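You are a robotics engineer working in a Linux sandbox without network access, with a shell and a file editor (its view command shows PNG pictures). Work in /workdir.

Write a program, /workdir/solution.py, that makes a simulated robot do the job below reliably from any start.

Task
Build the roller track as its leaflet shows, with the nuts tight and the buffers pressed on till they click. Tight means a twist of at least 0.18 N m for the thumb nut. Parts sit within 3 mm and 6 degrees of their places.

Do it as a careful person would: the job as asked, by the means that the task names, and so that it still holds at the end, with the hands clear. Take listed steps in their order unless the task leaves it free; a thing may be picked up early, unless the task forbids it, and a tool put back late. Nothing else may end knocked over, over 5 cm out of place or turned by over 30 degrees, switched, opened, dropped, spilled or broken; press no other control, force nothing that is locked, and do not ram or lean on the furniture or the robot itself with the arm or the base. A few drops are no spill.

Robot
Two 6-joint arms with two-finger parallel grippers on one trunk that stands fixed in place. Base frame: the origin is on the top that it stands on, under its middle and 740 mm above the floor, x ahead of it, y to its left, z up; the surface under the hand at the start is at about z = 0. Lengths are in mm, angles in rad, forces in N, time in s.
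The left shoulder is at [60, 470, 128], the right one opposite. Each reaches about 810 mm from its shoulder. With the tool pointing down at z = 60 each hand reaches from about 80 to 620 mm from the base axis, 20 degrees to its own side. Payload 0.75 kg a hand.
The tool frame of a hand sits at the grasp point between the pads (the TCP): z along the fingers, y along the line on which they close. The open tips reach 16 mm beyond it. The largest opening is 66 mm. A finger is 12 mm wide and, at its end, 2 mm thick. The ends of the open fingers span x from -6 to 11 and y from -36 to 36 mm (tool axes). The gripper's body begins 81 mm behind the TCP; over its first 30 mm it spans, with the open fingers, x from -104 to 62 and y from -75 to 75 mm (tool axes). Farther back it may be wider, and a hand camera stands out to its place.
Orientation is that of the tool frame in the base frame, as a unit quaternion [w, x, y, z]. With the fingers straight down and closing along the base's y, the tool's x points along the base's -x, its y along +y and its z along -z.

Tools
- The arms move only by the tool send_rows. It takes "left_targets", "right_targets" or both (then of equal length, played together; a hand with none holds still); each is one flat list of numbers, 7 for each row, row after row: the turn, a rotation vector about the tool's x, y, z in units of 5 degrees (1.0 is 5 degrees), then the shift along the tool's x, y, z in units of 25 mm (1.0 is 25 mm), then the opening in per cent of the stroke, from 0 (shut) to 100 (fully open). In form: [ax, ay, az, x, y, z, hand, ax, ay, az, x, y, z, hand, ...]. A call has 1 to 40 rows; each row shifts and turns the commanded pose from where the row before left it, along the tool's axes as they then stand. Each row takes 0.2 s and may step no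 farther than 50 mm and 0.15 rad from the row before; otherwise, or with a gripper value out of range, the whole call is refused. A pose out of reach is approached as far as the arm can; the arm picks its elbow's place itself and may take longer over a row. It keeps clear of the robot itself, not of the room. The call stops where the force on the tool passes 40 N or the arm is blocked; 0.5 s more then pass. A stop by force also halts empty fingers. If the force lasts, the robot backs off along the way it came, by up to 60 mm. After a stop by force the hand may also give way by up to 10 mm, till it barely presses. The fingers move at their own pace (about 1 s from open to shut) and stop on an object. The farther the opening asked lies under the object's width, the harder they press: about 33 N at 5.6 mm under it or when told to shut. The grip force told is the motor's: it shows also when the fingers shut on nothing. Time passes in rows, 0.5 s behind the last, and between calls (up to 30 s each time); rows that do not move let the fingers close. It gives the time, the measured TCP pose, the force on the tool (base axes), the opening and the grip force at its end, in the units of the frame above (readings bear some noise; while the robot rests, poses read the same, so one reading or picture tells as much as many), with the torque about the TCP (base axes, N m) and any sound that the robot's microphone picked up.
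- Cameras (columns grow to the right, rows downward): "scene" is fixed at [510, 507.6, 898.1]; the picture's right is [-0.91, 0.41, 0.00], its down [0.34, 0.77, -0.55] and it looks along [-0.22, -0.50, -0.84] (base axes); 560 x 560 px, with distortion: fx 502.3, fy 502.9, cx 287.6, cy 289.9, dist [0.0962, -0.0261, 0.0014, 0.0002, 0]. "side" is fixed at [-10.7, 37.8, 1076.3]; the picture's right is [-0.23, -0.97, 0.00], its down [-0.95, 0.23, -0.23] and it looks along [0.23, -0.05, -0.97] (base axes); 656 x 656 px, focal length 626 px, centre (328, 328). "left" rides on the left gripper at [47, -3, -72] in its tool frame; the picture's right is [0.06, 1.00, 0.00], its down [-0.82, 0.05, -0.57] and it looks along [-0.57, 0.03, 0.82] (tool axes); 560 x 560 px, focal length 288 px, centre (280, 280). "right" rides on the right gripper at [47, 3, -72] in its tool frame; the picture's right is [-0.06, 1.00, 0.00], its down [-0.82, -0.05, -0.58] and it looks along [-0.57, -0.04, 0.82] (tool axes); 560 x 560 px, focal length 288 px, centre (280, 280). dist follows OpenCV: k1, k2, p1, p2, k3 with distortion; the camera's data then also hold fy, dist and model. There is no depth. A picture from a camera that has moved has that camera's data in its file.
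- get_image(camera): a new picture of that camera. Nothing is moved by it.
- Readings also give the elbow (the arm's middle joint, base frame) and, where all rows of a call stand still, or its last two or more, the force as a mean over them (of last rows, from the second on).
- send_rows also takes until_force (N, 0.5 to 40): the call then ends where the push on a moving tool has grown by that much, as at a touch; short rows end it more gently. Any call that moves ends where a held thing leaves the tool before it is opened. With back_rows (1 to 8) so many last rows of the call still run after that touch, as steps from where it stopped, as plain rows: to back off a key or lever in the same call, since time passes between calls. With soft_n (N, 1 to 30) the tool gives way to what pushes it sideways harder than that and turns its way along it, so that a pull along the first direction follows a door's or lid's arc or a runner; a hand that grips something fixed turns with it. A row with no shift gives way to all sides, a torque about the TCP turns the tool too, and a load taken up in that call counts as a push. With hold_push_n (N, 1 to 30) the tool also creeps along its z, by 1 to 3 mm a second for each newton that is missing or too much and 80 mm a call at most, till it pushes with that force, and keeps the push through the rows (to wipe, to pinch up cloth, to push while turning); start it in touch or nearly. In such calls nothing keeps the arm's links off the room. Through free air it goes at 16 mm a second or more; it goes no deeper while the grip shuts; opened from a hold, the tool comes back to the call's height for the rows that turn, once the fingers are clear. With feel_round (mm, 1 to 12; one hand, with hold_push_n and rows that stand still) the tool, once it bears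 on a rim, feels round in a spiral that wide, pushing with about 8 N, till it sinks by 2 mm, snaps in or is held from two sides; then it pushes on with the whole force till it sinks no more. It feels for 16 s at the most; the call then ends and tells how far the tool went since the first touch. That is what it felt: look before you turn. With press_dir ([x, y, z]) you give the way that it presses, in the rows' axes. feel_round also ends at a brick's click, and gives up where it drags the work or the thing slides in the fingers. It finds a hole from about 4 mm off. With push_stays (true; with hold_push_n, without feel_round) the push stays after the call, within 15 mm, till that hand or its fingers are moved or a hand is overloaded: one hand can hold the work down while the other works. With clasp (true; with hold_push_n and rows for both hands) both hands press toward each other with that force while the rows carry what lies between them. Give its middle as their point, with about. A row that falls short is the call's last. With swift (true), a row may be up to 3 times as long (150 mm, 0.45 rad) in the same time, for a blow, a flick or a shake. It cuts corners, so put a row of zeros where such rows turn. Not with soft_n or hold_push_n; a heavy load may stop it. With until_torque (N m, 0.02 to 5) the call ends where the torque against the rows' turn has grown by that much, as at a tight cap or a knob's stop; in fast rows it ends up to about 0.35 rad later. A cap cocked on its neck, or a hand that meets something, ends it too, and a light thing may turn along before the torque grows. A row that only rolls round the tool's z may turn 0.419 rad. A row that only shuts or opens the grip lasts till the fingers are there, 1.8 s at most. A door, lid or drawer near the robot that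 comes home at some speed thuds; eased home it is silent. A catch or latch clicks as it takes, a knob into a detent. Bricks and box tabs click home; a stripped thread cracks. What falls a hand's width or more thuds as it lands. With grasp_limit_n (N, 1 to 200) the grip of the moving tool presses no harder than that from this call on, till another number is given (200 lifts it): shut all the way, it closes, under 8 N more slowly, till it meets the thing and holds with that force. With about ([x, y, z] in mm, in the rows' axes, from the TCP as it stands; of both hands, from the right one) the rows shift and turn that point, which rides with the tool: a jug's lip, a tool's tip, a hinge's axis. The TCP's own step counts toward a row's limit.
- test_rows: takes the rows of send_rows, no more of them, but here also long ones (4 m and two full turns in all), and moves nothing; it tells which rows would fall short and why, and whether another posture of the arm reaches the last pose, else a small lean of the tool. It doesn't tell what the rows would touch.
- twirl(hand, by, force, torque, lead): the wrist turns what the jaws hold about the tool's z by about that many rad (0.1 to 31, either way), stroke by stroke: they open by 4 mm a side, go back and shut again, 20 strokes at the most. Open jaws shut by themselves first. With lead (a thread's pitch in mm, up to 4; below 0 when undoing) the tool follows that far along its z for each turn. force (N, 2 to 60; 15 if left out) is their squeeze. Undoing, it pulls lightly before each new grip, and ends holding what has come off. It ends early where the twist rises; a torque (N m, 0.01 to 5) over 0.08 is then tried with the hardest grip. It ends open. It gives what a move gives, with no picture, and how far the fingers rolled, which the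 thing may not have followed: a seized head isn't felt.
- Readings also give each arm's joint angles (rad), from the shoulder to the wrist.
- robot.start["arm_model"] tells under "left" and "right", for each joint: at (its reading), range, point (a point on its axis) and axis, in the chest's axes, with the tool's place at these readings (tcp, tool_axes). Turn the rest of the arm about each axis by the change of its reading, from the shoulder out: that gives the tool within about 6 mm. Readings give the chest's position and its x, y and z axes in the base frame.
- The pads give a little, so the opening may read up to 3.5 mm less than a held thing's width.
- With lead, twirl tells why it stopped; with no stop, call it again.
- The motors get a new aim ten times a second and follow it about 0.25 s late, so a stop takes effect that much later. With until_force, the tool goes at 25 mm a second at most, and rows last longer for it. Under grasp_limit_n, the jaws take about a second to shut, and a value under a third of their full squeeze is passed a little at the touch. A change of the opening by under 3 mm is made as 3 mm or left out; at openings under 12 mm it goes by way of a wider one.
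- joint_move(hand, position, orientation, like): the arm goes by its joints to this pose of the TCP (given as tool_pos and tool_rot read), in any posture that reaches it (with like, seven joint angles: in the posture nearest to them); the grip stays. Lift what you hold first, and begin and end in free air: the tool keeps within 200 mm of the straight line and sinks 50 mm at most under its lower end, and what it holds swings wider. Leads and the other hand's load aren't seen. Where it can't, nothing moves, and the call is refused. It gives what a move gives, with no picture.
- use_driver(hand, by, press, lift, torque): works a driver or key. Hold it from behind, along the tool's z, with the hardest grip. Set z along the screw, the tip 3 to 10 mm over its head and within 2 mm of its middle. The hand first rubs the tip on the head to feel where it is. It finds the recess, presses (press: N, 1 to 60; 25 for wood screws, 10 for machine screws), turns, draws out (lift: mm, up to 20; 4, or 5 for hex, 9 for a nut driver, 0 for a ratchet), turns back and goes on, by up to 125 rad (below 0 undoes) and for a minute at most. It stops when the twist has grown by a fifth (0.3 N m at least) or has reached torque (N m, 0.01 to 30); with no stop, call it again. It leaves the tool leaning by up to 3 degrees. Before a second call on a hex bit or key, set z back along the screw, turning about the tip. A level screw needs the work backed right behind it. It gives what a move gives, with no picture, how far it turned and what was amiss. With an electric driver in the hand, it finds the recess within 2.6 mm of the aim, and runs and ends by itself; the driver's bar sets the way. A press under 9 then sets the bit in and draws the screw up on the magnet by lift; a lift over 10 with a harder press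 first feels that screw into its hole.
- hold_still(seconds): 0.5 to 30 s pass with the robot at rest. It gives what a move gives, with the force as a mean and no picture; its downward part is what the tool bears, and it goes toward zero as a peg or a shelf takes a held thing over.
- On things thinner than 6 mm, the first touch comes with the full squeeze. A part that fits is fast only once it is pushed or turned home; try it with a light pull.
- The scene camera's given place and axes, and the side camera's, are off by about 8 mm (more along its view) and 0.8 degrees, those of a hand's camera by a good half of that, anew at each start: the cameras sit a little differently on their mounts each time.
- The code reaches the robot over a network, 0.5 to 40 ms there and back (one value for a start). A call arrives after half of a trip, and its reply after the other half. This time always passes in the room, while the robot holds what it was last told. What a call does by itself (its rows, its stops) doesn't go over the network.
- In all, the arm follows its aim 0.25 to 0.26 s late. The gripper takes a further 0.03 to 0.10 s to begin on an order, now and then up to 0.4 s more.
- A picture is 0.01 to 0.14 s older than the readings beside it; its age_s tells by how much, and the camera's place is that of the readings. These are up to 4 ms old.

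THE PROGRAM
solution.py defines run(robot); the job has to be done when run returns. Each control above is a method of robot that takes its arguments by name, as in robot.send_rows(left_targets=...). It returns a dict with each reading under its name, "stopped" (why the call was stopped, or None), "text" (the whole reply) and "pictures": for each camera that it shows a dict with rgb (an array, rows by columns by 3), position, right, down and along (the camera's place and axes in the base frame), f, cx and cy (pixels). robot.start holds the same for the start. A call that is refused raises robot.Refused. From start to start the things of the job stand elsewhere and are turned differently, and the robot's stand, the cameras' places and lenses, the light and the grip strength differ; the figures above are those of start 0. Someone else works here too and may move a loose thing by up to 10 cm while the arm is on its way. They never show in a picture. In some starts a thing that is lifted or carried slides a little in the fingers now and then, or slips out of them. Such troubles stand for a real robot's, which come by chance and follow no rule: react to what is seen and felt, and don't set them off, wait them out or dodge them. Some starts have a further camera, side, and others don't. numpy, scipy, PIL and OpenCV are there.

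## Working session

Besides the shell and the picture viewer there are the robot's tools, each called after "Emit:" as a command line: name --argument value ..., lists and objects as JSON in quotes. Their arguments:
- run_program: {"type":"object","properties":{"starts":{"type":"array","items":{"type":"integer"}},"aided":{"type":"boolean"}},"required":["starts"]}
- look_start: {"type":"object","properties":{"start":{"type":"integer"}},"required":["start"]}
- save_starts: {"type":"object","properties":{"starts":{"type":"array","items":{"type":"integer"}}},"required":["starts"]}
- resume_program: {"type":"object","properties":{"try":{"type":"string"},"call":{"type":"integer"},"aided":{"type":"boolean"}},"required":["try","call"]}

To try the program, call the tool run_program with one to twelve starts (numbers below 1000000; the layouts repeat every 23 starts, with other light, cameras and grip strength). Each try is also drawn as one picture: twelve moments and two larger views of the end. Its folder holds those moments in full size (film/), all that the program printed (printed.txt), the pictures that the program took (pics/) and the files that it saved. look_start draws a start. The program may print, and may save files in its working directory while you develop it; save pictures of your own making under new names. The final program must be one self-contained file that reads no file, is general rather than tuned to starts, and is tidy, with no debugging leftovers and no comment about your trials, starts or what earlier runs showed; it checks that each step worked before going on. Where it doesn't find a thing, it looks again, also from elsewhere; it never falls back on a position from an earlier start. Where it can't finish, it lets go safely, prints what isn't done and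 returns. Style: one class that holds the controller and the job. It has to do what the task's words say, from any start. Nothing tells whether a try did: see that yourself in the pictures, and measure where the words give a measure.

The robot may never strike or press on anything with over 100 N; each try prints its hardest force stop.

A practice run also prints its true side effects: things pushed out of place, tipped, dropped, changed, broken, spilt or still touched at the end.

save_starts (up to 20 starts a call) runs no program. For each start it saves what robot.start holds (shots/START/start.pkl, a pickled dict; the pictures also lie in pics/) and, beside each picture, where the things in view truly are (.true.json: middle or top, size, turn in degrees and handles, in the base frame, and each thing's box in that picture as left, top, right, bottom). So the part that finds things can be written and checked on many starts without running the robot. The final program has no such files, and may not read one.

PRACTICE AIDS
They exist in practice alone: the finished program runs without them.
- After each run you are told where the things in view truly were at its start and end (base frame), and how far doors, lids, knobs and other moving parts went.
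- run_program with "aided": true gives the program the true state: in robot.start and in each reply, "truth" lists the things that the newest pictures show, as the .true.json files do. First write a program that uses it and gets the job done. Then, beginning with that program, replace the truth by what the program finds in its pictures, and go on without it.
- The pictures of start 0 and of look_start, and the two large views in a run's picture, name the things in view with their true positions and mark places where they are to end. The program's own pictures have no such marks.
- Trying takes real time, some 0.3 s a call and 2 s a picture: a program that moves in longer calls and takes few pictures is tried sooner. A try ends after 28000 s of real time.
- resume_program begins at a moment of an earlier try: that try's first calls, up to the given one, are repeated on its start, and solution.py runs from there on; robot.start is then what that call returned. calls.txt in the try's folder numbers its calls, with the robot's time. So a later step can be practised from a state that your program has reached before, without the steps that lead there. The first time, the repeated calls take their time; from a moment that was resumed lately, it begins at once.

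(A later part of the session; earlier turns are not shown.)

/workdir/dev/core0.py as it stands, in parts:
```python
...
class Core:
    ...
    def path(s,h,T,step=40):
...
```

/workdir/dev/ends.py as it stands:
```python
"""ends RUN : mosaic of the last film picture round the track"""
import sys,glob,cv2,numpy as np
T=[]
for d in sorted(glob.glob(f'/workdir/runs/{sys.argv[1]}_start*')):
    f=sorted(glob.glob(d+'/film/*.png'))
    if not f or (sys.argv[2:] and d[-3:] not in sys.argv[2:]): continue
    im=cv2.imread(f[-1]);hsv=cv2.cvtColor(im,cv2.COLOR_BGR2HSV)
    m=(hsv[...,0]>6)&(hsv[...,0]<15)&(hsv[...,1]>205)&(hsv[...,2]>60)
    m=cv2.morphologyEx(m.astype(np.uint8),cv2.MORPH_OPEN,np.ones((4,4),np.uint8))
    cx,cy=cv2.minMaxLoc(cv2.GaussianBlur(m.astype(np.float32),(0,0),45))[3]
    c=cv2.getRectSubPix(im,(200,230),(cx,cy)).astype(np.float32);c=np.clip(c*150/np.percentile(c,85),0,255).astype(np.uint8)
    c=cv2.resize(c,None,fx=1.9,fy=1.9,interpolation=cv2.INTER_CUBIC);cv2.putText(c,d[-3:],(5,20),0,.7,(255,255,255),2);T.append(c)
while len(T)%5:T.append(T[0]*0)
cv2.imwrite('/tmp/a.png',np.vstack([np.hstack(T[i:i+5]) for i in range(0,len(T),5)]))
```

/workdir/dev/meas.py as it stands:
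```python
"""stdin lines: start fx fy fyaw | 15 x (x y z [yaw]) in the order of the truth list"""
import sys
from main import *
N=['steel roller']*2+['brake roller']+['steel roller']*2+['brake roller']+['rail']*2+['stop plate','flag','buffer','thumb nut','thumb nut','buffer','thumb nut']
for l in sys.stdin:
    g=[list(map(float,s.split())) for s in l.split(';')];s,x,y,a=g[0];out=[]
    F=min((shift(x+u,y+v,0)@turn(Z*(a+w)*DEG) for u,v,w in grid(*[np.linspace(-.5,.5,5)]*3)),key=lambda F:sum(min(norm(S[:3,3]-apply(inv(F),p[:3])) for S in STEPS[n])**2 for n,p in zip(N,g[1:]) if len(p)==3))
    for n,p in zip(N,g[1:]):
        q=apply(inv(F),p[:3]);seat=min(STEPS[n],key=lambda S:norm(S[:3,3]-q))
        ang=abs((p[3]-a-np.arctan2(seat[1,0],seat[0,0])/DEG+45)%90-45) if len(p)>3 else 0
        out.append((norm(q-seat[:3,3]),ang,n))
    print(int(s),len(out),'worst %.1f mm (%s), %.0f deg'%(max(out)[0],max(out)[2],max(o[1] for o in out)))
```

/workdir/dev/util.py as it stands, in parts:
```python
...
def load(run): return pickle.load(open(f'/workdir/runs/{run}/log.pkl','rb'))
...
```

View /tmp/a.png

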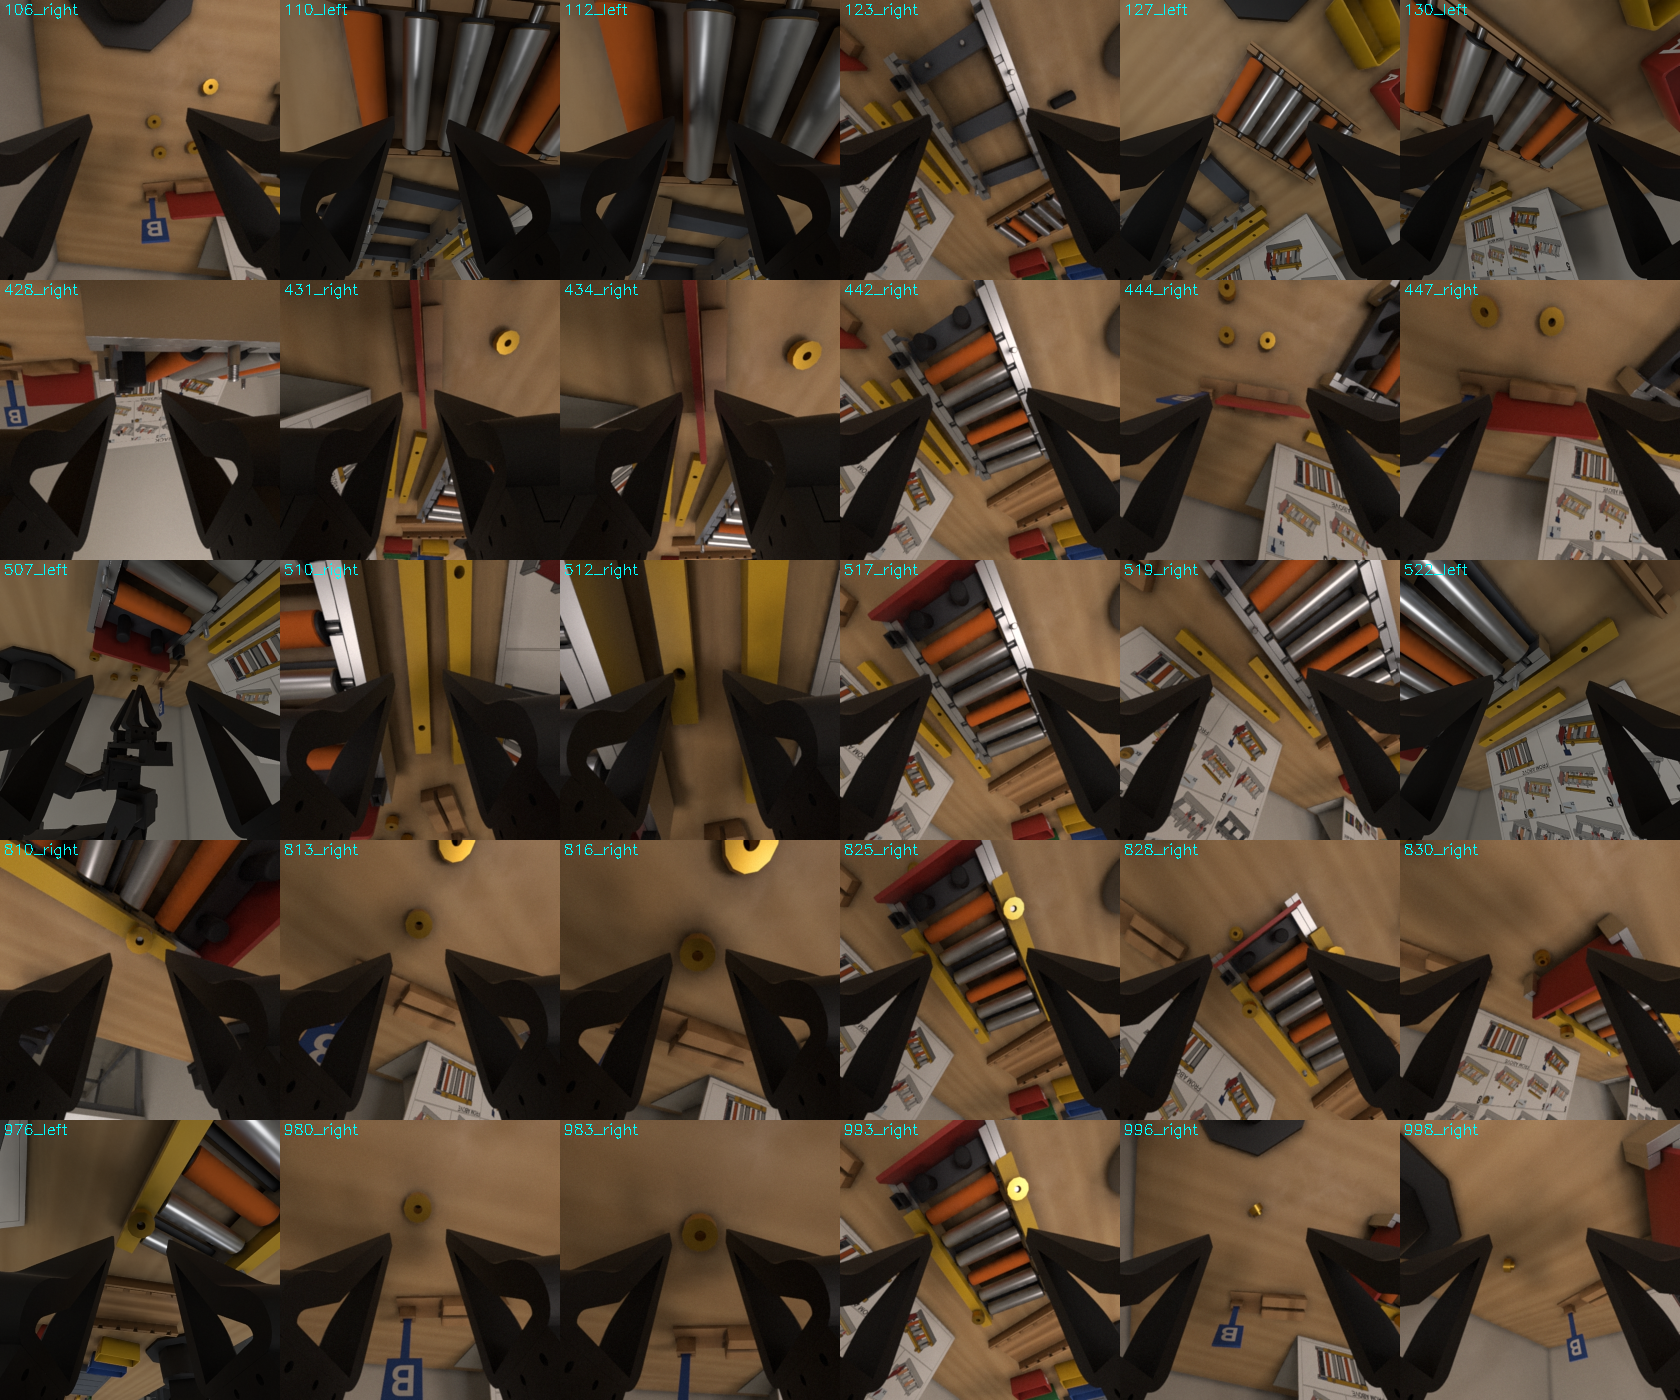

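Emit:
run_program --starts '[213,214,215,216,217,218,219,220,221,222]'

```text
start 213: the program ran to its end; ended at 1361 s after 913 calls; force stops 0; side effects: none; picture: runs/034_start213/film.png
truly, at the start (base frame, mm): track frame middle [287.0, -65.0, 38.0], turned -91.0 degrees; steel roller middle [354.0, 253.0, 22.0], turned -9.0 degrees; steel roller middle [441.0, 239.0, 22.0], turned -9.0 degrees; brake roller middle [311.0, 259.0, 22.0], turned -9.0 degrees; steel roller middle [528.0, 226.0, 22.0], turned -9.0 degrees; steel roller middle [398.0, 246.0, 22.0], turned -9.0 degrees; brake roller middle [485.0, 232.0, 22.0], turned -9.0 degrees; guide rail middle [414.0, -69.0, 9.0], turned -87.0 degrees; guide rail middle [503.0, -121.0, 9.0], turned -89.0 degrees; stop plate middle [380.0, -343.0, 45.0], turned -64.0 degrees; route flag middle [426.0, -440.0, 66.0], turned -64.0 degrees; rubber buffer middle [335.0, -562.0, 11.0], turned 109.0 degrees; thumb nut middle [279.0, -342.0, 9.0], turned -121.0 degrees; thumb nut middle [115.0, -338.0, 9.0], turned 40.0 degrees; rubber buffer middle [530.0, -392.0, 11.0], turned 72.0 degrees; thumb nut middle [244.0, -435.0, 9.0], turned 89.0 degrees
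truly, at the end (base frame, mm): track frame middle [287.0, -65.0, 38.0], turned -91.0 degrees; steel roller middle [286.0, -106.0, 43.0], turned -91.0 degrees; steel roller middle [289.0, 32.0, 43.0], turned -91.0 degrees; brake roller middle [286.0, -151.0, 43.0], turned 89.0 degrees; steel roller middle [290.0, 79.0, 43.0], turned -91.0 degrees; steel roller middle [288.0, -60.0, 43.0], turned -91.0 degrees; brake roller middle [288.0, -14.0, 43.0], turned 89.0 degrees; guide rail middle [365.0, -39.0, 59.0], turned -91.0 degrees; guide rail middle [210.0, -36.0, 59.0], turned 89.0 degrees; stop plate middle [285.0, -220.0, 55.0], turned 179.0 degrees; route flag middle [364.0, -194.0, 110.0], turned -91.0 degrees; rubber buffer middle [253.0, -196.0, 52.0], turned -177.0 degrees; thumb nut middle [364.0, -130.0, 77.0], turned -77.0 degrees; thumb nut middle [368.0, 54.0, 77.0], turned 103.0 degrees; rubber buffer middle [317.0, -197.0, 52.0], turned -160.0 degrees; thumb nut middle [212.0, 57.0, 77.0], turned -153.0 degrees
trying again: the stop plate lies differently than planned for
trying again: the stop plate or the frame has shifted

start 214: the program ran to its end; ended at 1295 s after 872 calls; force stops 0; side effects: none; picture: runs/034_start214/film.png
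truly, at the start (base frame, mm): track frame middle [293.0, -76.0, 38.0], turned -88.0 degrees; steel roller middle [176.0, 272.0, 22.0], turned -8.0 degrees; steel roller middle [263.0, 260.0, 22.0], turned -8.0 degrees; brake roller middle [133.0, 278.0, 22.0], turned -8.0 degrees; steel roller middle [351.0, 247.0, 22.0], turned -8.0 degrees; steel roller middle [220.0, 266.0, 22.0], turned -8.0 degrees; brake roller middle [307.0, 253.0, 22.0], turned -8.0 degrees; guide rail middle [428.0, -42.0, 9.0], turned -92.0 degrees; guide rail middle [476.0, -38.0, 9.0], turned 91.0 degrees; stop plate middle [438.0, -334.0, 45.0], turned -94.0 degrees; route flag middle [430.0, -441.0, 66.0], turned -94.0 degrees; rubber buffer middle [100.0, -220.0, 11.0], turned -119.0 degrees; thumb nut middle [145.0, -73.0, 9.0], turned -151.0 degrees; thumb nut middle [300.0, -493.0, 9.0], turned 54.0 degrees; rubber buffer middle [242.0, -328.0, 11.0], turned 152.0 degrees; thumb nut middle [340.0, -343.0, 9.0], turned 0.0 degrees
truly, at the end (base frame, mm): track frame middle [292.0, -76.0, 38.0], turned -88.0 degrees; steel roller middle [288.0, 67.0, 43.0], turned 92.0 degrees; steel roller middle [291.0, -71.0, 43.0], turned -88.0 degrees; brake roller middle [292.0, -25.0, 43.0], turned -88.0 degrees; steel roller middle [294.0, -116.0, 43.0], turned 92.0 degrees; steel roller middle [289.0, 21.0, 43.0], turned -88.0 degrees; brake roller middle [296.0, -162.0, 43.0], turned 92.0 degrees; guide rail middle [214.0, -51.0, 59.0], turned 92.0 degrees; guide rail middle [369.0, -45.0, 59.0], turned 92.0 degrees; stop plate middle [298.0, -231.0, 55.0], turned -178.0 degrees; route flag middle [376.0, -200.0, 110.0], turned 92.0 degrees; rubber buffer middle [330.0, -206.0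, 52.0], turned -87.0 degrees; thumb nut middle [217.0, -143.0, 77.0], turned -162.0 degrees; thumb nut middle [210.0, 41.0, 77.0], turned 174.0 degrees; rubber buffer middle [266.0, -209.0, 52.0], turned -44.0 degrees; thumb nut middle [373.0, -137.0, 77.0], turned 64.0 degrees

start 215: the program ran to its end; ended at 1420 s after 941 calls; force stops 0; side effects: none; picture: runs/034_start215/film.png
truly, at the start (base frame, mm): track frame middle [280.0, -94.0, 38.0], turned -90.0 degrees; steel roller middle [235.0, 238.0, 22.0], turned 27.0 degrees; steel roller middle [313.0, 278.0, 22.0], turned 27.0 degrees; brake roller middle [196.0, 218.0, 22.0], turned 27.0 degrees; steel roller middle [392.0, 318.0, 22.0], turned 27.0 degrees; steel roller middle [274.0, 258.0, 22.0], turned 27.0 degrees; brake roller middle [352.0, 298.0, 22.0], turned 27.0 degrees; guide rail middle [410.0, -27.0, 9.0], turned -91.0 degrees; guide rail middle [461.0, -65.0, 9.0], turned -92.0 degrees; stop plate middle [411.0, -426.0, 45.0], turned -99.0 degrees; route flag middle [395.0, -532.0, 66.0], turned -99.0 degrees; rubber buffer middle [188.0, -377.0, 11.0], turned -147.0 degrees; thumb nut middle [97.0, -67.0, 9.0], turned 53.0 degrees; thumb nut middle [157.0, -76.0, 9.0], turned 26.0 degrees; rubber buffer middle [320.0, -339.0, 11.0], turned -127.0 degrees; thumb nut middle [108.0, -135.0, 9.0], turned 117.0 degrees
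truly, at the end (base frame, mm): track frame middle [280.0, -93.0, 38.0], turned -90.0 degrees; steel roller middle [279.0, -134.0, 43.0], turned -90.0 degrees; steel roller middle [280.0, 4.0, 43.0], turned -90.0 degrees; brake roller middle [281.0, -179.0, 43.0], turned 90.0 degrees; steel roller middle [280.0, 50.0, 43.0], turned -90.0 degrees; steel roller middle [280.0, -88.0, 43.0], turned -90.0 degrees; brake roller middle [281.0, -42.0, 43.0], turned -90.0 degrees; guide rail middle [203.0, -66.0, 59.0], turned 90.0 degrees; guide rail middle [357.0, -64.0, 59.0], turned -90.0 degrees; stop plate middle [281.0, -248.0, 55.0], turned -180.0 degrees; route flag middle [359.0, -221.0, 110.0], turned -90.0 degrees; rubber buffer middle [248.0, -225.0, 52.0], turned -74.0 degrees; thumb nut middle [202.0, 27.0, 77.0], turned 61.0 degrees; thumb nut middle [202.0, -157.0, 77.0], turned -74.0 degrees; rubber buffer middle [312.0, -225.0, 52.0], turned -112.0 degrees; thumb nut middle [358.0, 27.0, 77.0], turned 176.0 degrees
trying again: the buffer or the frame has shifted

start 216: the program ran to its end; ended at 1400 s after 935 calls; force stops 0; side effects: none; picture: runs/034_start216/film.png
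truly, at the start (base frame, mm): track frame middle [201.0, -43.0, 38.0], turned -73.0 degrees; steel roller middle [336.0, 291.0, 22.0], turned 1.0 degrees; steel roller middle [424.0, 293.0, 22.0], turned 1.0 degrees; brake roller middle [292.0, 290.0, 22.0], turned 1.0 degrees; steel roller middle [512.0, 294.0, 22.0], turned 1.0 degrees; steel roller middle [380.0, 292.0, 22.0], turned 1.0 degrees; brake roller middle [468.0, 293.0, 22.0], turned 1.0 degrees; guide rail middle [371.0, -43.0, 9.0], turned -92.0 degrees; guide rail middle [452.0, -94.0, 9.0], turned -92.0 degrees; stop plate middle [362.0, -330.0, 45.0], turned -112.0 degrees; route flag middle [321.0, -429.0, 66.0], turned -112.0 degrees; rubber buffer middle [456.0, -347.0, 11.0], turned -70.0 degrees; thumb nut middle [609.0, -324.0, 9.0], turned 94.0 degrees; thumb nut middle [180.0, -340.0, 9.0], turned 103.0 degrees; rubber buffer middle [73.0, -323.0, 11.0], turned 26.0 degrees; thumb nut middle [214.0, -280.0, 9.0], turned -2.0 degrees
truly, at the end (base frame, mm): track frame middle [201.0, -42.0, 38.0], turned -73.0 degrees; steel roller middle [214.0, -81.0, 43.0], turned 107.0 degrees; steel roller middle [172.0, 51.0, 43.0], turned -73.0 degrees; brake roller middle [227.0, -125.0, 43.0], turned -73.0 degrees; steel roller middle [159.0, 94.0, 43.0], turned 107.0 degrees; steel roller middle [201.0, -37.0, 43.0], turned 107.0 degrees; brake roller middle [186.0, 7.0, 43.0], turned -73.0 degrees; guide rail middle [119.0, -38.0, 59.0], turned -73.0 degrees; guide rail middle [268.0, 7.0, 59.0], turned -73.0 degrees; stop plate middle [247.0, -190.0, 55.0], turned -163.0 degrees; route flag middle [314.0, -141.0, 110.0], turned 106.0 degrees; rubber buffer middle [270.0, -159.0, 52.0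], turned -72.0 degrees; thumb nut middle [92.0, 50.0, 77.0], turned -15.0 degrees; thumb nut middle [295.0, -80.0, 77.0], turned 107.0 degrees; rubber buffer middle [209.0, -178.0, 52.0], turned -14.0 degrees; thumb nut middle [145.0, -126.0, 77.0], turned 34.0 degrees
trying again: the buffer or the frame has shifted

start 217: the program ran to its end; ended at 1420 s after 949 calls; force stops 0; side effects: none; picture: runs/034_start217/film.png
truly, at the start (base frame, mm): track frame middle [261.0, 46.0, 38.0], turned -88.0 degrees; steel roller middle [253.0, 347.0, 22.0], turned -6.0 degrees; steel roller middle [340.0, 339.0, 22.0], turned -6.0 degrees; brake roller middle [209.0, 352.0, 22.0], turned -6.0 degrees; steel roller middle [428.0, 330.0, 22.0], turned -6.0 degrees; steel roller middle [296.0, 343.0, 22.0], turned -6.0 degrees; brake roller middle [384.0, 334.0, 22.0], turned -6.0 degrees; guide rail middle [393.0, 82.0, 9.0], turned -89.0 degrees; guide rail middle [480.0, 12.0, 9.0], turned -83.0 degrees; stop plate middle [446.0, -215.0, 45.0], turned -74.0 degrees; route flag middle [475.0, -318.0, 66.0], turned -74.0 degrees; rubber buffer middle [460.0, -381.0, 11.0], turned 12.0 degrees; thumb nut middle [524.0, -416.0, 9.0], turned 14.0 degrees; thumb nut middle [81.0, 15.0, 9.0], turned -106.0 degrees; rubber buffer middle [163.0, -244.0, 11.0], turned 70.0 degrees; thumb nut middle [284.0, -272.0, 9.0], turned 122.0 degrees
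truly, at the end (base frame, mm): track frame middle [261.0, 46.0, 38.0], turned -88.0 degrees; steel roller middle [261.0, 52.0, 43.0], turned 92.0 degrees; steel roller middle [258.0, 144.0, 43.0], turned 92.0 degrees; brake roller middle [258.0, 98.0, 43.0], turned 92.0 degrees; steel roller middle [256.0, 190.0, 43.0], turned 92.0 degrees; steel roller middle [263.0, 6.0, 43.0], turned -88.0 degrees; brake roller middle [264.0, -40.0, 43.0], turned -88.0 degrees; guide rail middle [182.0, 72.0, 59.0], turned 92.0 degrees; guide rail middle [337.0, 78.0, 59.0], turned -88.0 degrees; stop plate middle [266.0, -108.0, 55.0], turned 2.0 degrees; route flag middle [344.0, -78.0, 110.0], turned -88.0 degrees; rubber buffer middle [297.0, -84.0, 52.0], turned 159.0 degrees; thumb nut middle [334.0, 170.0, 77.0], turned -92.0 degrees; thumb nut middle [185.0, -20.0, 77.0], turned -11.0 degrees; rubber buffer middle [233.0, -86.0, 52.0], turned -59.0 degrees; thumb nut middle [178.0, 164.0, 77.0], turned -179.0 degrees

start 218: the program ran to its end; ended at 1428 s after 956 calls; force stops 0; side effects: none; picture: runs/034_start218/film.png
truly, at the start (base frame, mm): track frame middle [160.0, -45.0, 38.0], turned 90.0 degrees; steel roller middle [259.0, 258.0, 22.0], turned 19.0 degrees; steel roller middle [342.0, 286.0, 22.0], turned 19.0 degrees; brake roller middle [217.0, 244.0, 22.0], turned 19.0 degrees; steel roller middle [425.0, 314.0, 22.0], turned 19.0 degrees; steel roller middle [300.0, 272.0, 22.0], turned 19.0 degrees; brake roller middle [384.0, 300.0, 22.0], turned 19.0 degrees; guide rail middle [418.0, -58.0, 9.0], turned -89.0 degrees; guide rail middle [461.0, -44.0, 9.0], turned -91.0 degrees; stop plate middle [435.0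, -332.0, 45.0], turned -86.0 degrees; route flag middle [443.0, -439.0, 66.0], turned -86.0 degrees; rubber buffer middle [516.0, -270.0, 11.0], turned -51.0 degrees; thumb nut middle [317.0, -342.0, 9.0], turned 31.0 degrees; thumb nut middle [255.0, -421.0, 9.0], turned -59.0 degrees; rubber buffer middle [491.0, -520.0, 11.0], turned 56.0 degrees; thumb nut middle [621.0, -255.0, 9.0], turned -116.0 degrees
truly, at the end (base frame, mm): track frame middle [160.0, -43.0, 38.0], turned 90.0 degrees; steel roller middle [159.0, -186.0, 43.0], turned 90.0 degrees; steel roller middle [161.0, -48.0, 43.0], turned -90.0 degrees; brake roller middle [160.0, -95.0, 43.0], turned -90.0 degrees; steel roller middle [159.0, -3.0, 43.0], turned -90.0 degrees; steel roller middle [160.0, -141.0, 43.0], turned -90.0 degrees; brake roller middle [159.0, 43.0, 43.0], turned 90.0 degrees; guide rail middle [238.0, -70.0, 59.0], turned -90.0 degrees; guide rail middle [81.0, -72.0, 59.0], turned 90.0 degrees; stop plate middle [160.0, 111.0, 55.0], turned 0.0 degrees; route flag middle [80.0, 84.0, 110.0], turned -90.0 degrees; rubber buffer middle [191.0, 89.0, 52.0], turned -172.0 degrees; thumb nut middle [82.0, -164.0, 77.0], turned 119.0 degrees; thumb nut middle [237.0, 21.0, 77.0], turned 27.0 degrees; rubber buffer middle [127.0, 88.0, 52.0], turned -59.0 degrees; thumb nut middle [81.0, 20.0, 77.0], turned 12.0 degrees
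trying again: the rail lies differently than planned for

start 219: the program ran to its end; ended at 1447 s after 996 calls; force stops 0; side effects: none; picture: runs/034_start219/film.png
truly, at the start (base frame, mm): track frame middle [240.0, -26.0, 38.0], turned 87.0 degrees; steel roller middle [293.0, 283.0, 22.0], turned -11.0 degrees; steel roller middle [380.0, 267.0, 22.0], turned -11.0 degrees; brake roller middle [250.0, 291.0, 22.0], turned -11.0 degrees; steel roller middle [466.0, 250.0, 22.0], turned -11.0 degrees; steel roller middle [336.0, 275.0, 22.0], turned -11.0 degrees; brake roller middle [423.0, 258.0, 22.0], turned -11.0 degrees; guide rail middle [378.0, -43.0, 9.0], turned -84.0 degrees; guide rail middle [441.0, -64.0, 9.0], turned -91.0 degrees; stop plate middle [420.0, -302.0, 45.0], turned -93.0 degrees; route flag middle [415.0, -409.0, 66.0], turned -93.0 degrees; rubber buffer middle [96.0, -333.0, 11.0], turned -138.0 degrees; thumb nut middle [314.0, -474.0, 9.0], turned -160.0 degrees; thumb nut middle [332.0, -429.0, 9.0], turned 178.0 degrees; rubber buffer middle [228.0, -321.0, 11.0], turned -35.0 degrees; thumb nut middle [251.0, -425.0, 9.0], turned 137.0 degrees
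truly, at the end (base frame, mm): track frame middle [240.0, -26.0, 38.0], turned 87.0 degrees; steel roller middle [231.0, -169.0, 43.0], turned -93.0 degrees; steel roller middle [240.0, -32.0, 43.0], turned -93.0 degrees; brake roller middle [238.0, -77.0, 43.0], turned -93.0 degrees; steel roller middle [242.0, 14.0, 43.0], turned 87.0 degrees; steel roller middle [233.0, -124.0, 43.0], turned -93.0 degrees; brake roller middle [244.0, 60.0, 43.0], turned 87.0 degrees; guide rail middle [317.0, -59.0, 59.0], turned 87.0 degrees; guide rail middle [160.0, -49.0, 59.0], turned 87.0 degrees; stop plate middle [248.0, 128.0, 55.0], turned 177.0 degrees; route flag middle [170.0, 106.0, 110.0], turned 87.0 degrees; rubber buffer middle [216.0, 107.0, 52.0], turned -79.0 degrees; thumb nut middle [166.0, 42.0, 77.0], turned -80.0 degrees; thumb nut middle [322.0, 33.0, 77.0], turned -139.0 degrees; rubber buffer middle [280.0, 103.0, 52.0], turned -172.0 degrees; thumb nut middle [155.0, -142.0, 77.0], turned -153.0 degrees
trying again: the steel roller lies differently than planned for
trying again: the rail lies differently than planned for

start 220: the program ran to its end; ended at 1452 s after 1006 calls; force stops 0; side effects: none; picture: runs/034_start220/film.png
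truly, at the start (base frame, mm): track frame middle [292.0, -108.0, 38.0], turned -89.0 degrees; steel roller middle [320.0, 173.0, 22.0], turned 2.0 degrees; steel roller middle [408.0, 176.0, 22.0], turned 2.0 degrees; brake roller middle [276.0, 171.0, 22.0], turned 2.0 degrees; steel roller middle [496.0, 179.0, 22.0], turned 2.0 degrees; steel roller middle [364.0, 175.0, 22.0], turned 2.0 degrees; brake roller middle [452.0, 178.0, 22.0], turned 2.0 degrees; guide rail middle [435.0, -66.0, 9.0], turned -86.0 degrees; guide rail middle [492.0, -136.0, 9.0], turned -88.0 degrees; stop plate middle [440.0, -418.0, 45.0], turned -109.0 degrees; route flag middle [406.0, -520.0, 66.0], turned -109.0 degrees; rubber buffer middle [314.0, -330.0, 11.0], turned -175.0 degrees; thumb nut middle [276.0, -426.0, 9.0], turned 53.0 degrees; thumb nut middle [318.0, -570.0, 9.0], turned -177.0 degrees; rubber buffer middle [220.0, -482.0, 11.0], turned 117.0 degrees; thumb nut middle [98.0, -179.0, 9.0], turned -39.0 degrees
truly, at the end (base frame, mm): track frame middle [292.0, -107.0, 38.0], turned -89.0 degrees; steel roller middle [294.0, -148.0, 43.0], turned -89.0 degrees; steel roller middle [290.0, -10.0, 43.0], turned -89.0 degrees; brake roller middle [294.0, -194.0, 43.0], turned 91.0 degrees; steel roller middle [289.0, 36.0, 43.0], turned 91.0 degrees; steel roller middle [292.0, -102.0, 43.0], turned -89.0 degrees; brake roller middle [291.0, -56.0, 43.0], turned 91.0 degrees; guide rail middle [213.0, -81.0, 59.0], turned 91.0 degrees; guide rail middle [369.0, -78.0, 59.0], turned -89.0 degrees; stop plate middle [294.0, -262.0, 55.0], turned -179.0 degrees; route flag middle [373.0, -233.0, 110.0], turned -89.0 degrees; rubber buffer middle [262.0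, -239.0, 52.0], turned -83.0 degrees; thumb nut middle [371.0, -169.0, 77.0], turned 99.0 degrees; thumb nut middle [211.0, 12.0, 77.0], turned -75.0 degrees; rubber buffer middle [326.0, -238.0, 52.0], turned -110.0 degrees; thumb nut middle [215.0, -172.0, 77.0], turned -30.0 degrees

start 221: the program ran to its end; ended at 1598 s after 1050 calls; force stops 0; side effects: none; picture: runs/034_start221/film.png
truly, at the start (base frame, mm): track frame middle [279.0, -34.0, 38.0], turned -97.0 degrees; steel roller middle [287.0, 294.0, 22.0], turned -6.0 degrees; steel roller middle [374.0, 284.0, 22.0], turned -6.0 degrees; brake roller middle [243.0, 299.0, 22.0], turned -6.0 degrees; steel roller middle [462.0, 274.0, 22.0], turned -6.0 degrees; steel roller middle [331.0, 289.0, 22.0], turned -6.0 degrees; brake roller middle [418.0, 279.0, 22.0], turned -6.0 degrees; guide rail middle [420.0, -1.0, 9.0], turned -91.0 degrees; guide rail middle [464.0, -85.0, 9.0], turned -91.0 degrees; stop plate middle [408.0, -337.0, 45.0], turned -92.0 degrees; route flag middle [404.0, -444.0, 66.0], turned -92.0 degrees; rubber buffer middle [119.0, -15.0, 11.0], turned 69.0 degrees; thumb nut middle [264.0, -276.0, 9.0], turned 124.0 degrees; thumb nut middle [142.0, -340.0, 9.0], turned -27.0 degrees; rubber buffer middle [525.0, -286.0, 11.0], turned 81.0 degrees; thumb nut middle [297.0, -421.0, 9.0], turned -106.0 degrees
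truly, at the end (base frame, mm): track frame middle [279.0, -34.0, 38.0], turned -97.0 degrees; steel roller middle [280.0, -28.0, 43.0], turned -97.0 degrees; steel roller middle [291.0, 63.0, 43.0], turned -97.0 degrees; brake roller middle [269.0, -119.0, 43.0], turned 83.0 degrees; steel roller middle [298.0, 109.0, 43.0], turned -97.0 degrees; steel roller middle [275.0, -74.0, 43.0], turned -97.0 degrees; brake roller middle [286.0, 17.0, 43.0], turned -97.0 degrees; guide rail middle [360.0, -15.0, 59.0], turned -97.0 degrees; guide rail middle [205.0, 5.0, 59.0], turned 83.0 degrees; stop plate middle [259.0, -187.0, 55.0], turned 173.0 degrees; route flag middle [341.0, -170.0, 110.0], turned -97.0 degrees; rubber buffer middle [230.0, -160.0, 52.0], turned 165.0 degrees; thumb nut middle [348.0, -107.0, 77.0], turned 154.0 degrees; thumb nut middle [193.0, -87.0, 77.0], turned -101.0 degrees; rubber buffer middle [294.0, -168.0, 52.0], turned -105.0 degrees; thumb nut middle [372.0, 76.0, 77.0], turned -173.0 degrees
trying again: the thumb nut isn't where it was
trying again: the right arm was stopped: stopped in row 5 (right hand): the held thing left the tool; the commanded pose is now the measured one

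start 222: the program ran to its end; ended at 1681 s after 1089 calls; force stops 0; side effects: none; picture: runs/034_start222/film.png
truly, at the start (base frame, mm): track frame middle [187.0, -130.0, 38.0], turned -81.0 degrees; steel roller middle [186.0, 196.0, 22.0], turned -9.0 degrees; steel roller middle [272.0, 182.0, 22.0], turned -9.0 degrees; brake roller middle [142.0, 203.0, 22.0], turned -9.0 degrees; steel roller middle [359.0, 168.0, 22.0], turned -9.0 degrees; steel roller middle [229.0, 189.0, 22.0], turned -9.0 degrees; brake roller middle [316.0, 175.0, 22.0], turned -9.0 degrees; guide rail middle [408.0, -123.0, 9.0], turned 80.0 degrees; guide rail middle [475.0, -170.0, 9.0], turned -90.0 degrees; stop plate middle [364.0, -468.0, 45.0], turned -89.0 degrees; route flag middle [366.0, -575.0, 66.0], turned -89.0 degrees; rubber buffer middle [182.0, -569.0, 11.0], turned -93.0 degrees; thumb nut middle [207.0, -400.0, 9.0], turned -144.0 degrees; thumb nut middle [547.0, -398.0, 9.0], turned -158.0 degrees; rubber buffer middle [448.0, -490.0, 11.0], turned -99.0 degrees; thumb nut middle [433.0, -385.0, 9.0], turned -138.0 degrees
truly, at the end (base frame, mm): track frame middle [187.0, -130.0, 38.0], turned -81.0 degrees; steel roller middle [171.0, -34.0, 43.0], turned -81.0 degrees; steel roller middle [193.0, -170.0, 43.0], turned -81.0 degrees; brake roller middle [179.0, -80.0, 43.0], turned -81.0 degrees; steel roller middle [165.0, 12.0, 43.0], turned -81.0 degrees; steel roller middle [187.0, -125.0, 43.0], turned -81.0 degrees; brake roller middle [200.0, -215.0, 43.0], turned -81.0 degrees; guide rail middle [105.0, -115.0, 59.0], turned 99.0 degrees; guide rail middle [259.0, -90.0, 59.0], turned -81.0 degrees; stop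 plate middle [211.0, -283.0, 55.0], turned -171.0 degrees; route flag middle [284.0, -244.0, 110.0], turned 99.0 degrees; rubber buffer middle [175.0, -265.0, 52.0], turned -26.0 degrees; thumb nut middle [274.0, -181.0, 77.0], turned -80.0 degrees; thumb nut middle [245.0, 1.0, 77.0], turned 50.0 degrees; rubber buffer middle [239.0, -255.0, 52.0], turned -26.0 degrees; thumb nut middle [91.0, -23.0, 77.0], turned -17.0 degrees
trying again: the buffer won't go in
trying again: the right arm was stopped: stopped in row 7 (right hand): the held thing left the tool; the commanded pose is now the measured one
trying again: the thumb nut isn't where it was
```

```bash
cd /workdir/dev; export OMP_NUM_THREADS=1; python ends.py 034; python meas.py <<'E'
213 287 -65 -91;286 -106 43 -91;289 32 43 -91;286 -151 43 89;290 79 43 -91;288 -60 43 -91;288 -14 43 89;365 -39 59 -91;210 -36 59 89;285 -220 55 179;364 -194 110 -91;253 -196 52;364 -130 77;368 54 77;317 -197 52;212 57 77
214 292 -76 -88;288 67 43 92;291 -71 43 -88;292 -25 43 -88;294 -116 43 92;289 21 43 -88;296 -162 43 92;214 -51 59 92;369 -45 59 92;298 -231 55 -178;376 -200 110 92;330 -206 52;217 -143 77;210 41 77;266 -209 52;373 -137 77
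215 280 -93 -90;279 -134 43 -90;280 4 43 -90;281 -179 43 90;280 50 43 -90;280 -88 43 -90;281 -42 43 -90;203 -66 59 90;357 -64 59 -90;281 -248 55 -180;359 -221 110 -90;248 -225 52;202 27 77;202 -157 77;312 -225 52;358 27 77
216 201 -42 -73;214 -81 43 107;172 51 43 -73;227 -125 43 -73;159 94 43 107;201 -37 43 107;186 7 43 -73;119 -38 59 -73;268 7 59 -73;247 -190 55 -163;314 -141 110 106;270 -159 52;92 50 77;295 -80 77;209 -178 52;145 -126 77
217 261 46 -88;261 52 43 92;258 144 43 92;258 98 43 92;256 190 43 92;263 6 43 -88;264 -40 43 -88;182 72 59 92;337 78 59 -88;266 -108 55 2;344 -78 110 -88;297 -84 52;334 170 77;185 -20 77;233 -86 52;178 164 77
218 160 -43 90;159 -186 43 90;161 -48 43 -90;160 -95 43 -90;159 -3 43 -90;160 -141 43 -90;159 43 43 90;238 -70 59 -90;81 -72 59 90;160 111 55 0;80 84 110 -90;191 89 52;82 -164 77;237 21 77;127 88 52;81 20 77
219 240 -26 87;231 -169 43 -93;240 -32 43 -93;238 -77 43 -93;242 14 43 87;233 -124 43 -93;244 60 43 87;317 -59 59 87;160 -49 59 87;248 128 55 177;170 106 110 87;216 107 52;166 42 77;322 33 77;280 103 52;155 -142 77
220 292 -107 -89;294 -148 43 -89;290 -10 43 -89;294 -194 43 91;289 36 43 91;292 -102 43 -89;291 -56 43 91;213 -81 59 91;369 -78 59 -89;294 -262 55 -179;373 -233 110 -89;262 -239 52;371 -169 77;211 12 77;326 -238 52;215 -172 77
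221 279 -34 -97;280 -28 43 -97;291 63 43 -97;269 -119 43 83;298 109 43 -97;275 -74 43 -97;286 17 43 -97;360 -15 59 -97;205 5 59 83;259 -187 55 173;341 -170 110 -97;230 -160 52;348 -107 77;193 -87 77;294 -168 52;372 76 77
222 187 -130 -81;171 -34 43 -81;193 -170 43 -81;179 -80 43 -81;165 12 43 -81;187 -125 43 -81;200 -215 43 -81;105 -115 59 99;259 -90 59 -81;211 -283 55 -171;284 -244 110 99;175 -265 52;274 -181 77;245 1 77;239 -255 52;91 -23 77
E
```

```text
213 15 worst 1.4 mm (rail), 0 deg
214 15 worst 1.6 mm (brake roller), 0 deg
215 15 worst 1.5 mm (brake roller), 0 deg
216 15 worst 1.4 mm (steel roller), 1 deg
217 15 worst 1.1 mm (steel roller), 0 deg
218 15 worst 1.6 mm (steel roller), 0 deg
219 15 worst 1.5 mm (stop plate), 0 deg
220 15 worst 1.7 mm (steel roller), 0 deg
221 15 worst 1.5 mm (brake roller), 0 deg
222 15 worst 1.2 mm (steel roller), 0 deg
```

View /tmp/a.png

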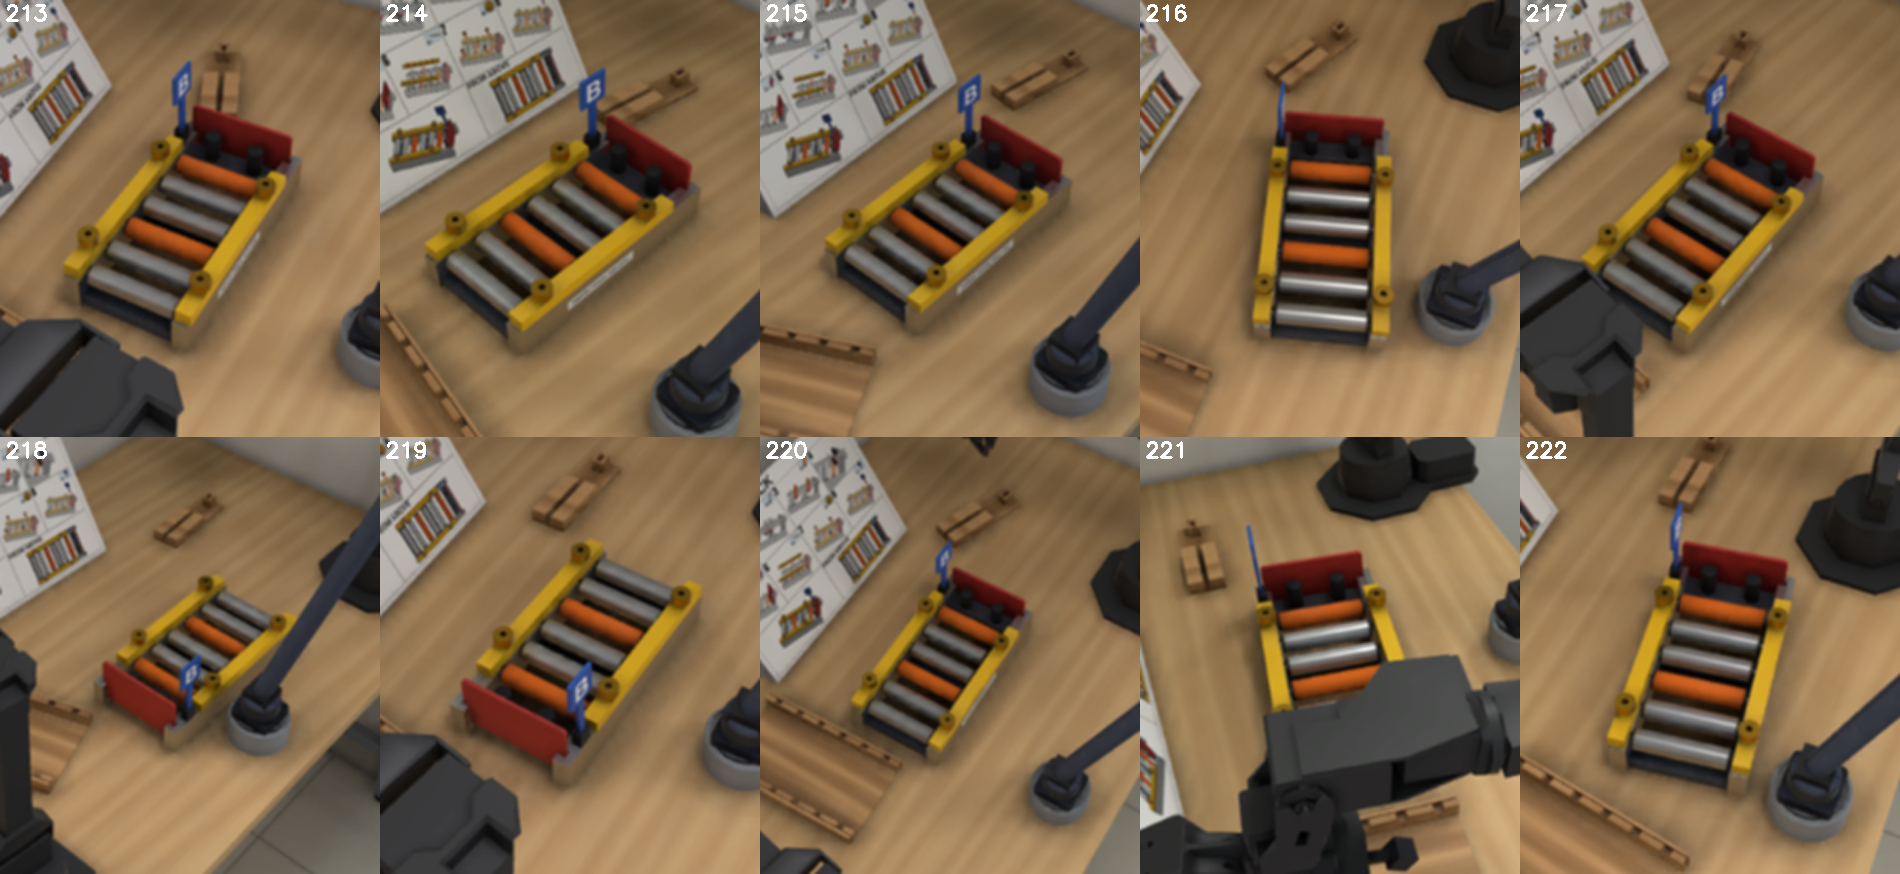

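```bash
cd /workdir/dev; cat > seen.py <<'E'
"""seen RUN x y z [n]: the last n pictures that have this point near and in view"""
import sys,glob,json,os,numpy as np,cv2
P=sorted(glob.glob(f'/workdir/runs/{sys.argv[1]}/pics/*.json'),key=lambda p:int(os.path.basename(p).split('_')[0]));q=np.array(sys.argv[2:5],float);T=[]
for p in P[::-1]:
    j=json.load(open(p));d=q-j['position'];z=d@j['along'];u,v=d@j['right']/z*j['f']+280,d@j['down']/z*j['f']+280
    if 50<z<330 and 20<u<540 and 20<v<260:
        c=cv2.imread(p[:-4]+'png');cv2.circle(c,(int(u),int(v)),50,(255,0,255),1);c=cv2.resize(c,(400,400));cv2.putText(c,os.path.basename(p)[:-5],(3,14),0,.5,(255,255,0),1);T.append(c)
        if len(T)==4: break
cv2.imwrite('/tmp/b.png',np.hstack(T[::-1]))
E
python seen.py 034_start221 216 95 80
python - <<'E'
import glob,json,os,numpy as np,cv2
P=sorted(glob.glob('/workdir/runs/034_start222/pics/*.json'),key=lambda p:int(os.path.basename(p).split('_')[0]))
print(' '.join(os.path.basename(p)[:-5].replace('_right','r').replace('_left','l')+str(np.round(json.load(open(p))['position']).astype(int).tolist()).replace(' ','') for p in P if 270<int(os.path.basename(p).split('_')[0])<520))
E
```

```text
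275r[135,-81,190] 277r[135,-81,142] 284r[161,-227,157] 286r[161,-229,140] 292r[161,-228,128] 294r[162,-230,123] 300r[163,-236,179] 304l[147,239,161] 306l[143,242,121] 314l[217,-62,150] 317l[217,-65,142] 327l[216,-66,127] 334l[218,-56,178] 339r[324,-572,193] 341r[178,-603,164] 343r[164,-592,124] 350r[326,-37,137] 358r[332,-52,152] 362r[290,44,127] 365r[296,25,77] 372r[214,-302,177] 374r[211,-300,160] 378r[213,-300,147] 385r[246,-349,159] 388r[358,-590,199] 391r[450,-613,113] 393r[443,-590,70] 399r[281,-243,178] 401r[278,-245,162] 405r[282,-247,152] 407r[281,-246,152] 409r[280,-243,157] 411r[282,-244,162] 416r[282,-245,152] 418r[282,-244,152] 420r[280,-245,157] 424r[285,-245,162] 429r[285,-246,152] 431r[285,-246,152] 433r[283,-244,154] 435r[285,-242,160] 440r[286,-241,152] 442r[287,-241,152] 444r[288,-243,155] 446r[288,-244,160] 451r[289,-244,152] 453r[289,-243,152] 455r[287,-240,154] 457r[286,-244,160] 463r[284,-245,153] 465r[285,-246,152] 470r[444,-575,103] 475r[449,-610,103] 478r[342,-584,202] 480r[417,-626,204] 482r[485,-622,202] 485r[482,-543,168] 487r[475,-522,121] 493r[278,-344,104] 495r[272,-344,91] 498r[272,-344,77] 504r[291,-391,96] 507r[367,-394,194] 511r[369,-400,156] 519r[274,-280,206]
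```

View /tmp/b.png

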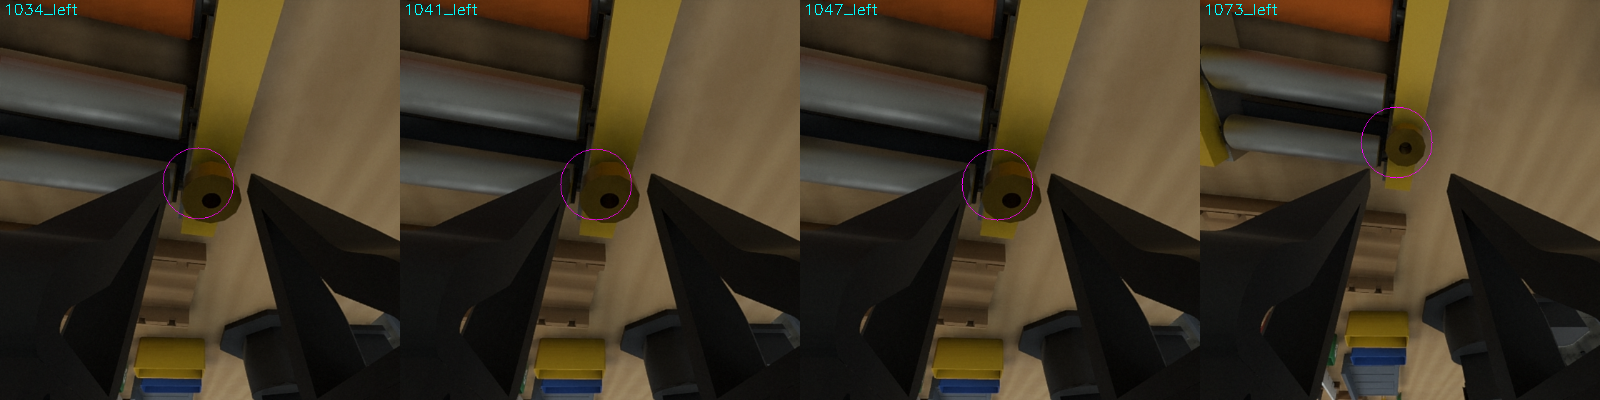

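```bash
cd /workdir/dev; python - <<'E'
import cv2,numpy as np,glob
T=[]
for n in (388,391,393,401,465,478,480,482):
    p=glob.glob(f'/workdir/runs/034_start222/pics/{n}_*.png')[0];c=cv2.imread(p);c=(255*(c/255.)**.6).astype(np.uint8)[:400,80:480].copy();cv2.putText(c,str(n),(3,14),0,.5,(255,255,0),1);T.append(c)
cv2.imwrite('/tmp/a.png',np.vstack([np.hstack(T[:4]),np.hstack(T[4:])]))
E
```

```text
(no output)
```

View /tmp/a.png

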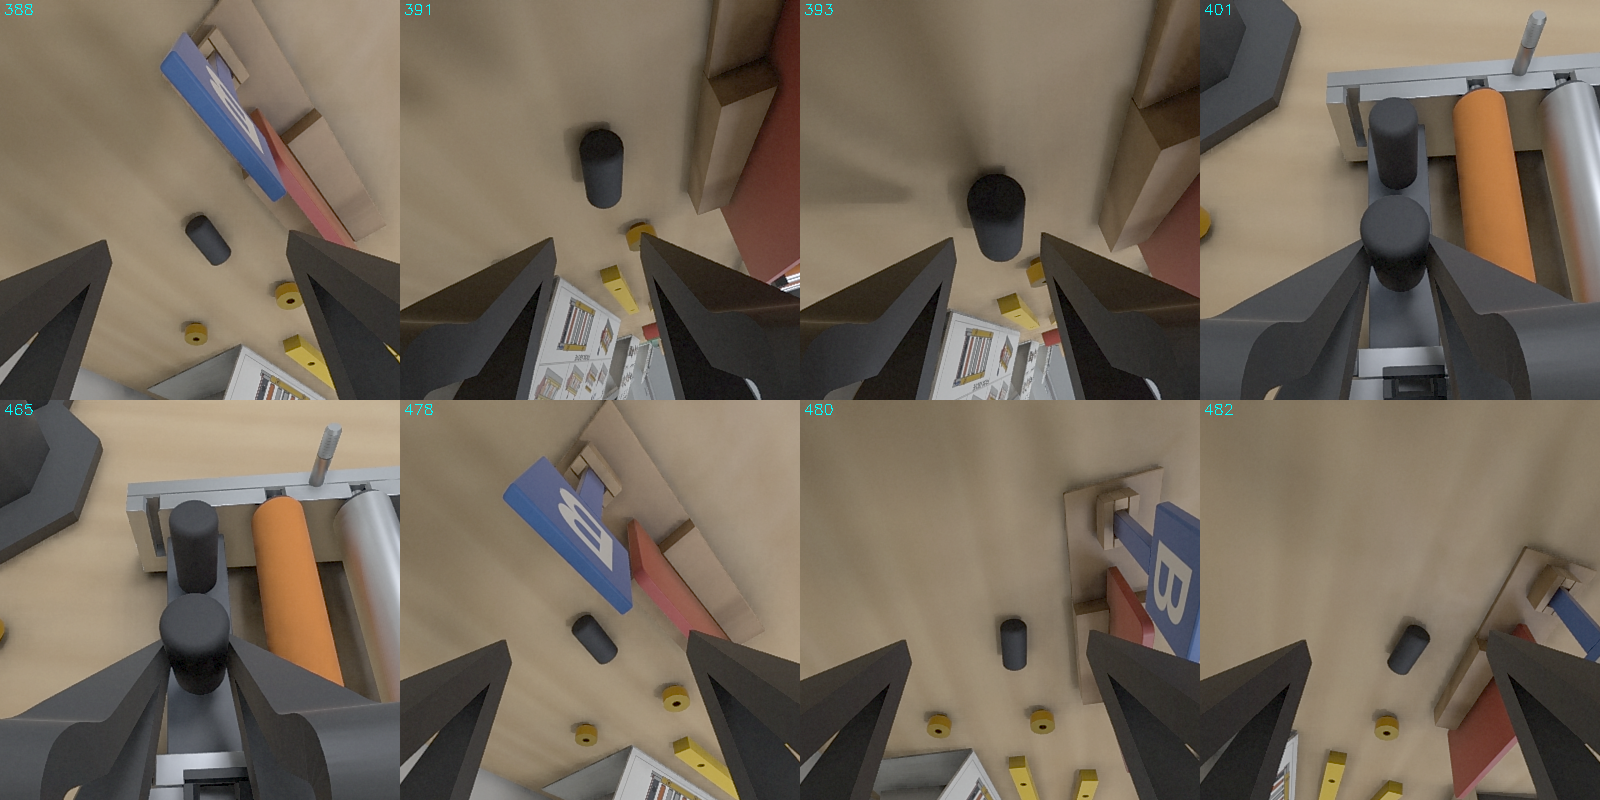

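```bash
cd /workdir/dev; cat > sheet.py <<'E'
"""sheet RUN from to cols x0 y0 x1 y1 size"""
import cv2,numpy as np,glob,sys,os
r=sys.argv[1];a,b,C,x0,y0,x1,y1,S=map(int,sys.argv[2:]);T=[]
for p in sorted(glob.glob(f'/workdir/runs/{r}/pics/*.png'),key=lambda p:int(os.path.basename(p).split('_')[0])):
    n=int(os.path.basename(p).split('_')[0])
    if a<=n<=b:
        c=(255*(cv2.imread(p)/255.)**.6).astype(np.uint8)[y0:y1,x0:x1];c=cv2.resize(c,(S,S*(y1-y0)//(x1-x0)),interpolation=cv2.INTER_CUBIC);cv2.putText(c,str(n),(3,14),0,.5,(255,255,0),1);T.append(c)
while len(T)%C:T.append(T[0]*0)
cv2.imwrite('/tmp/a.png',np.vstack([np.hstack(T[i:i+C]) for i in range(0,len(T),C)]))
E
python sheet.py 034_start222 393 580 10 170 120 380 350 190
```

```text
(no output)
```

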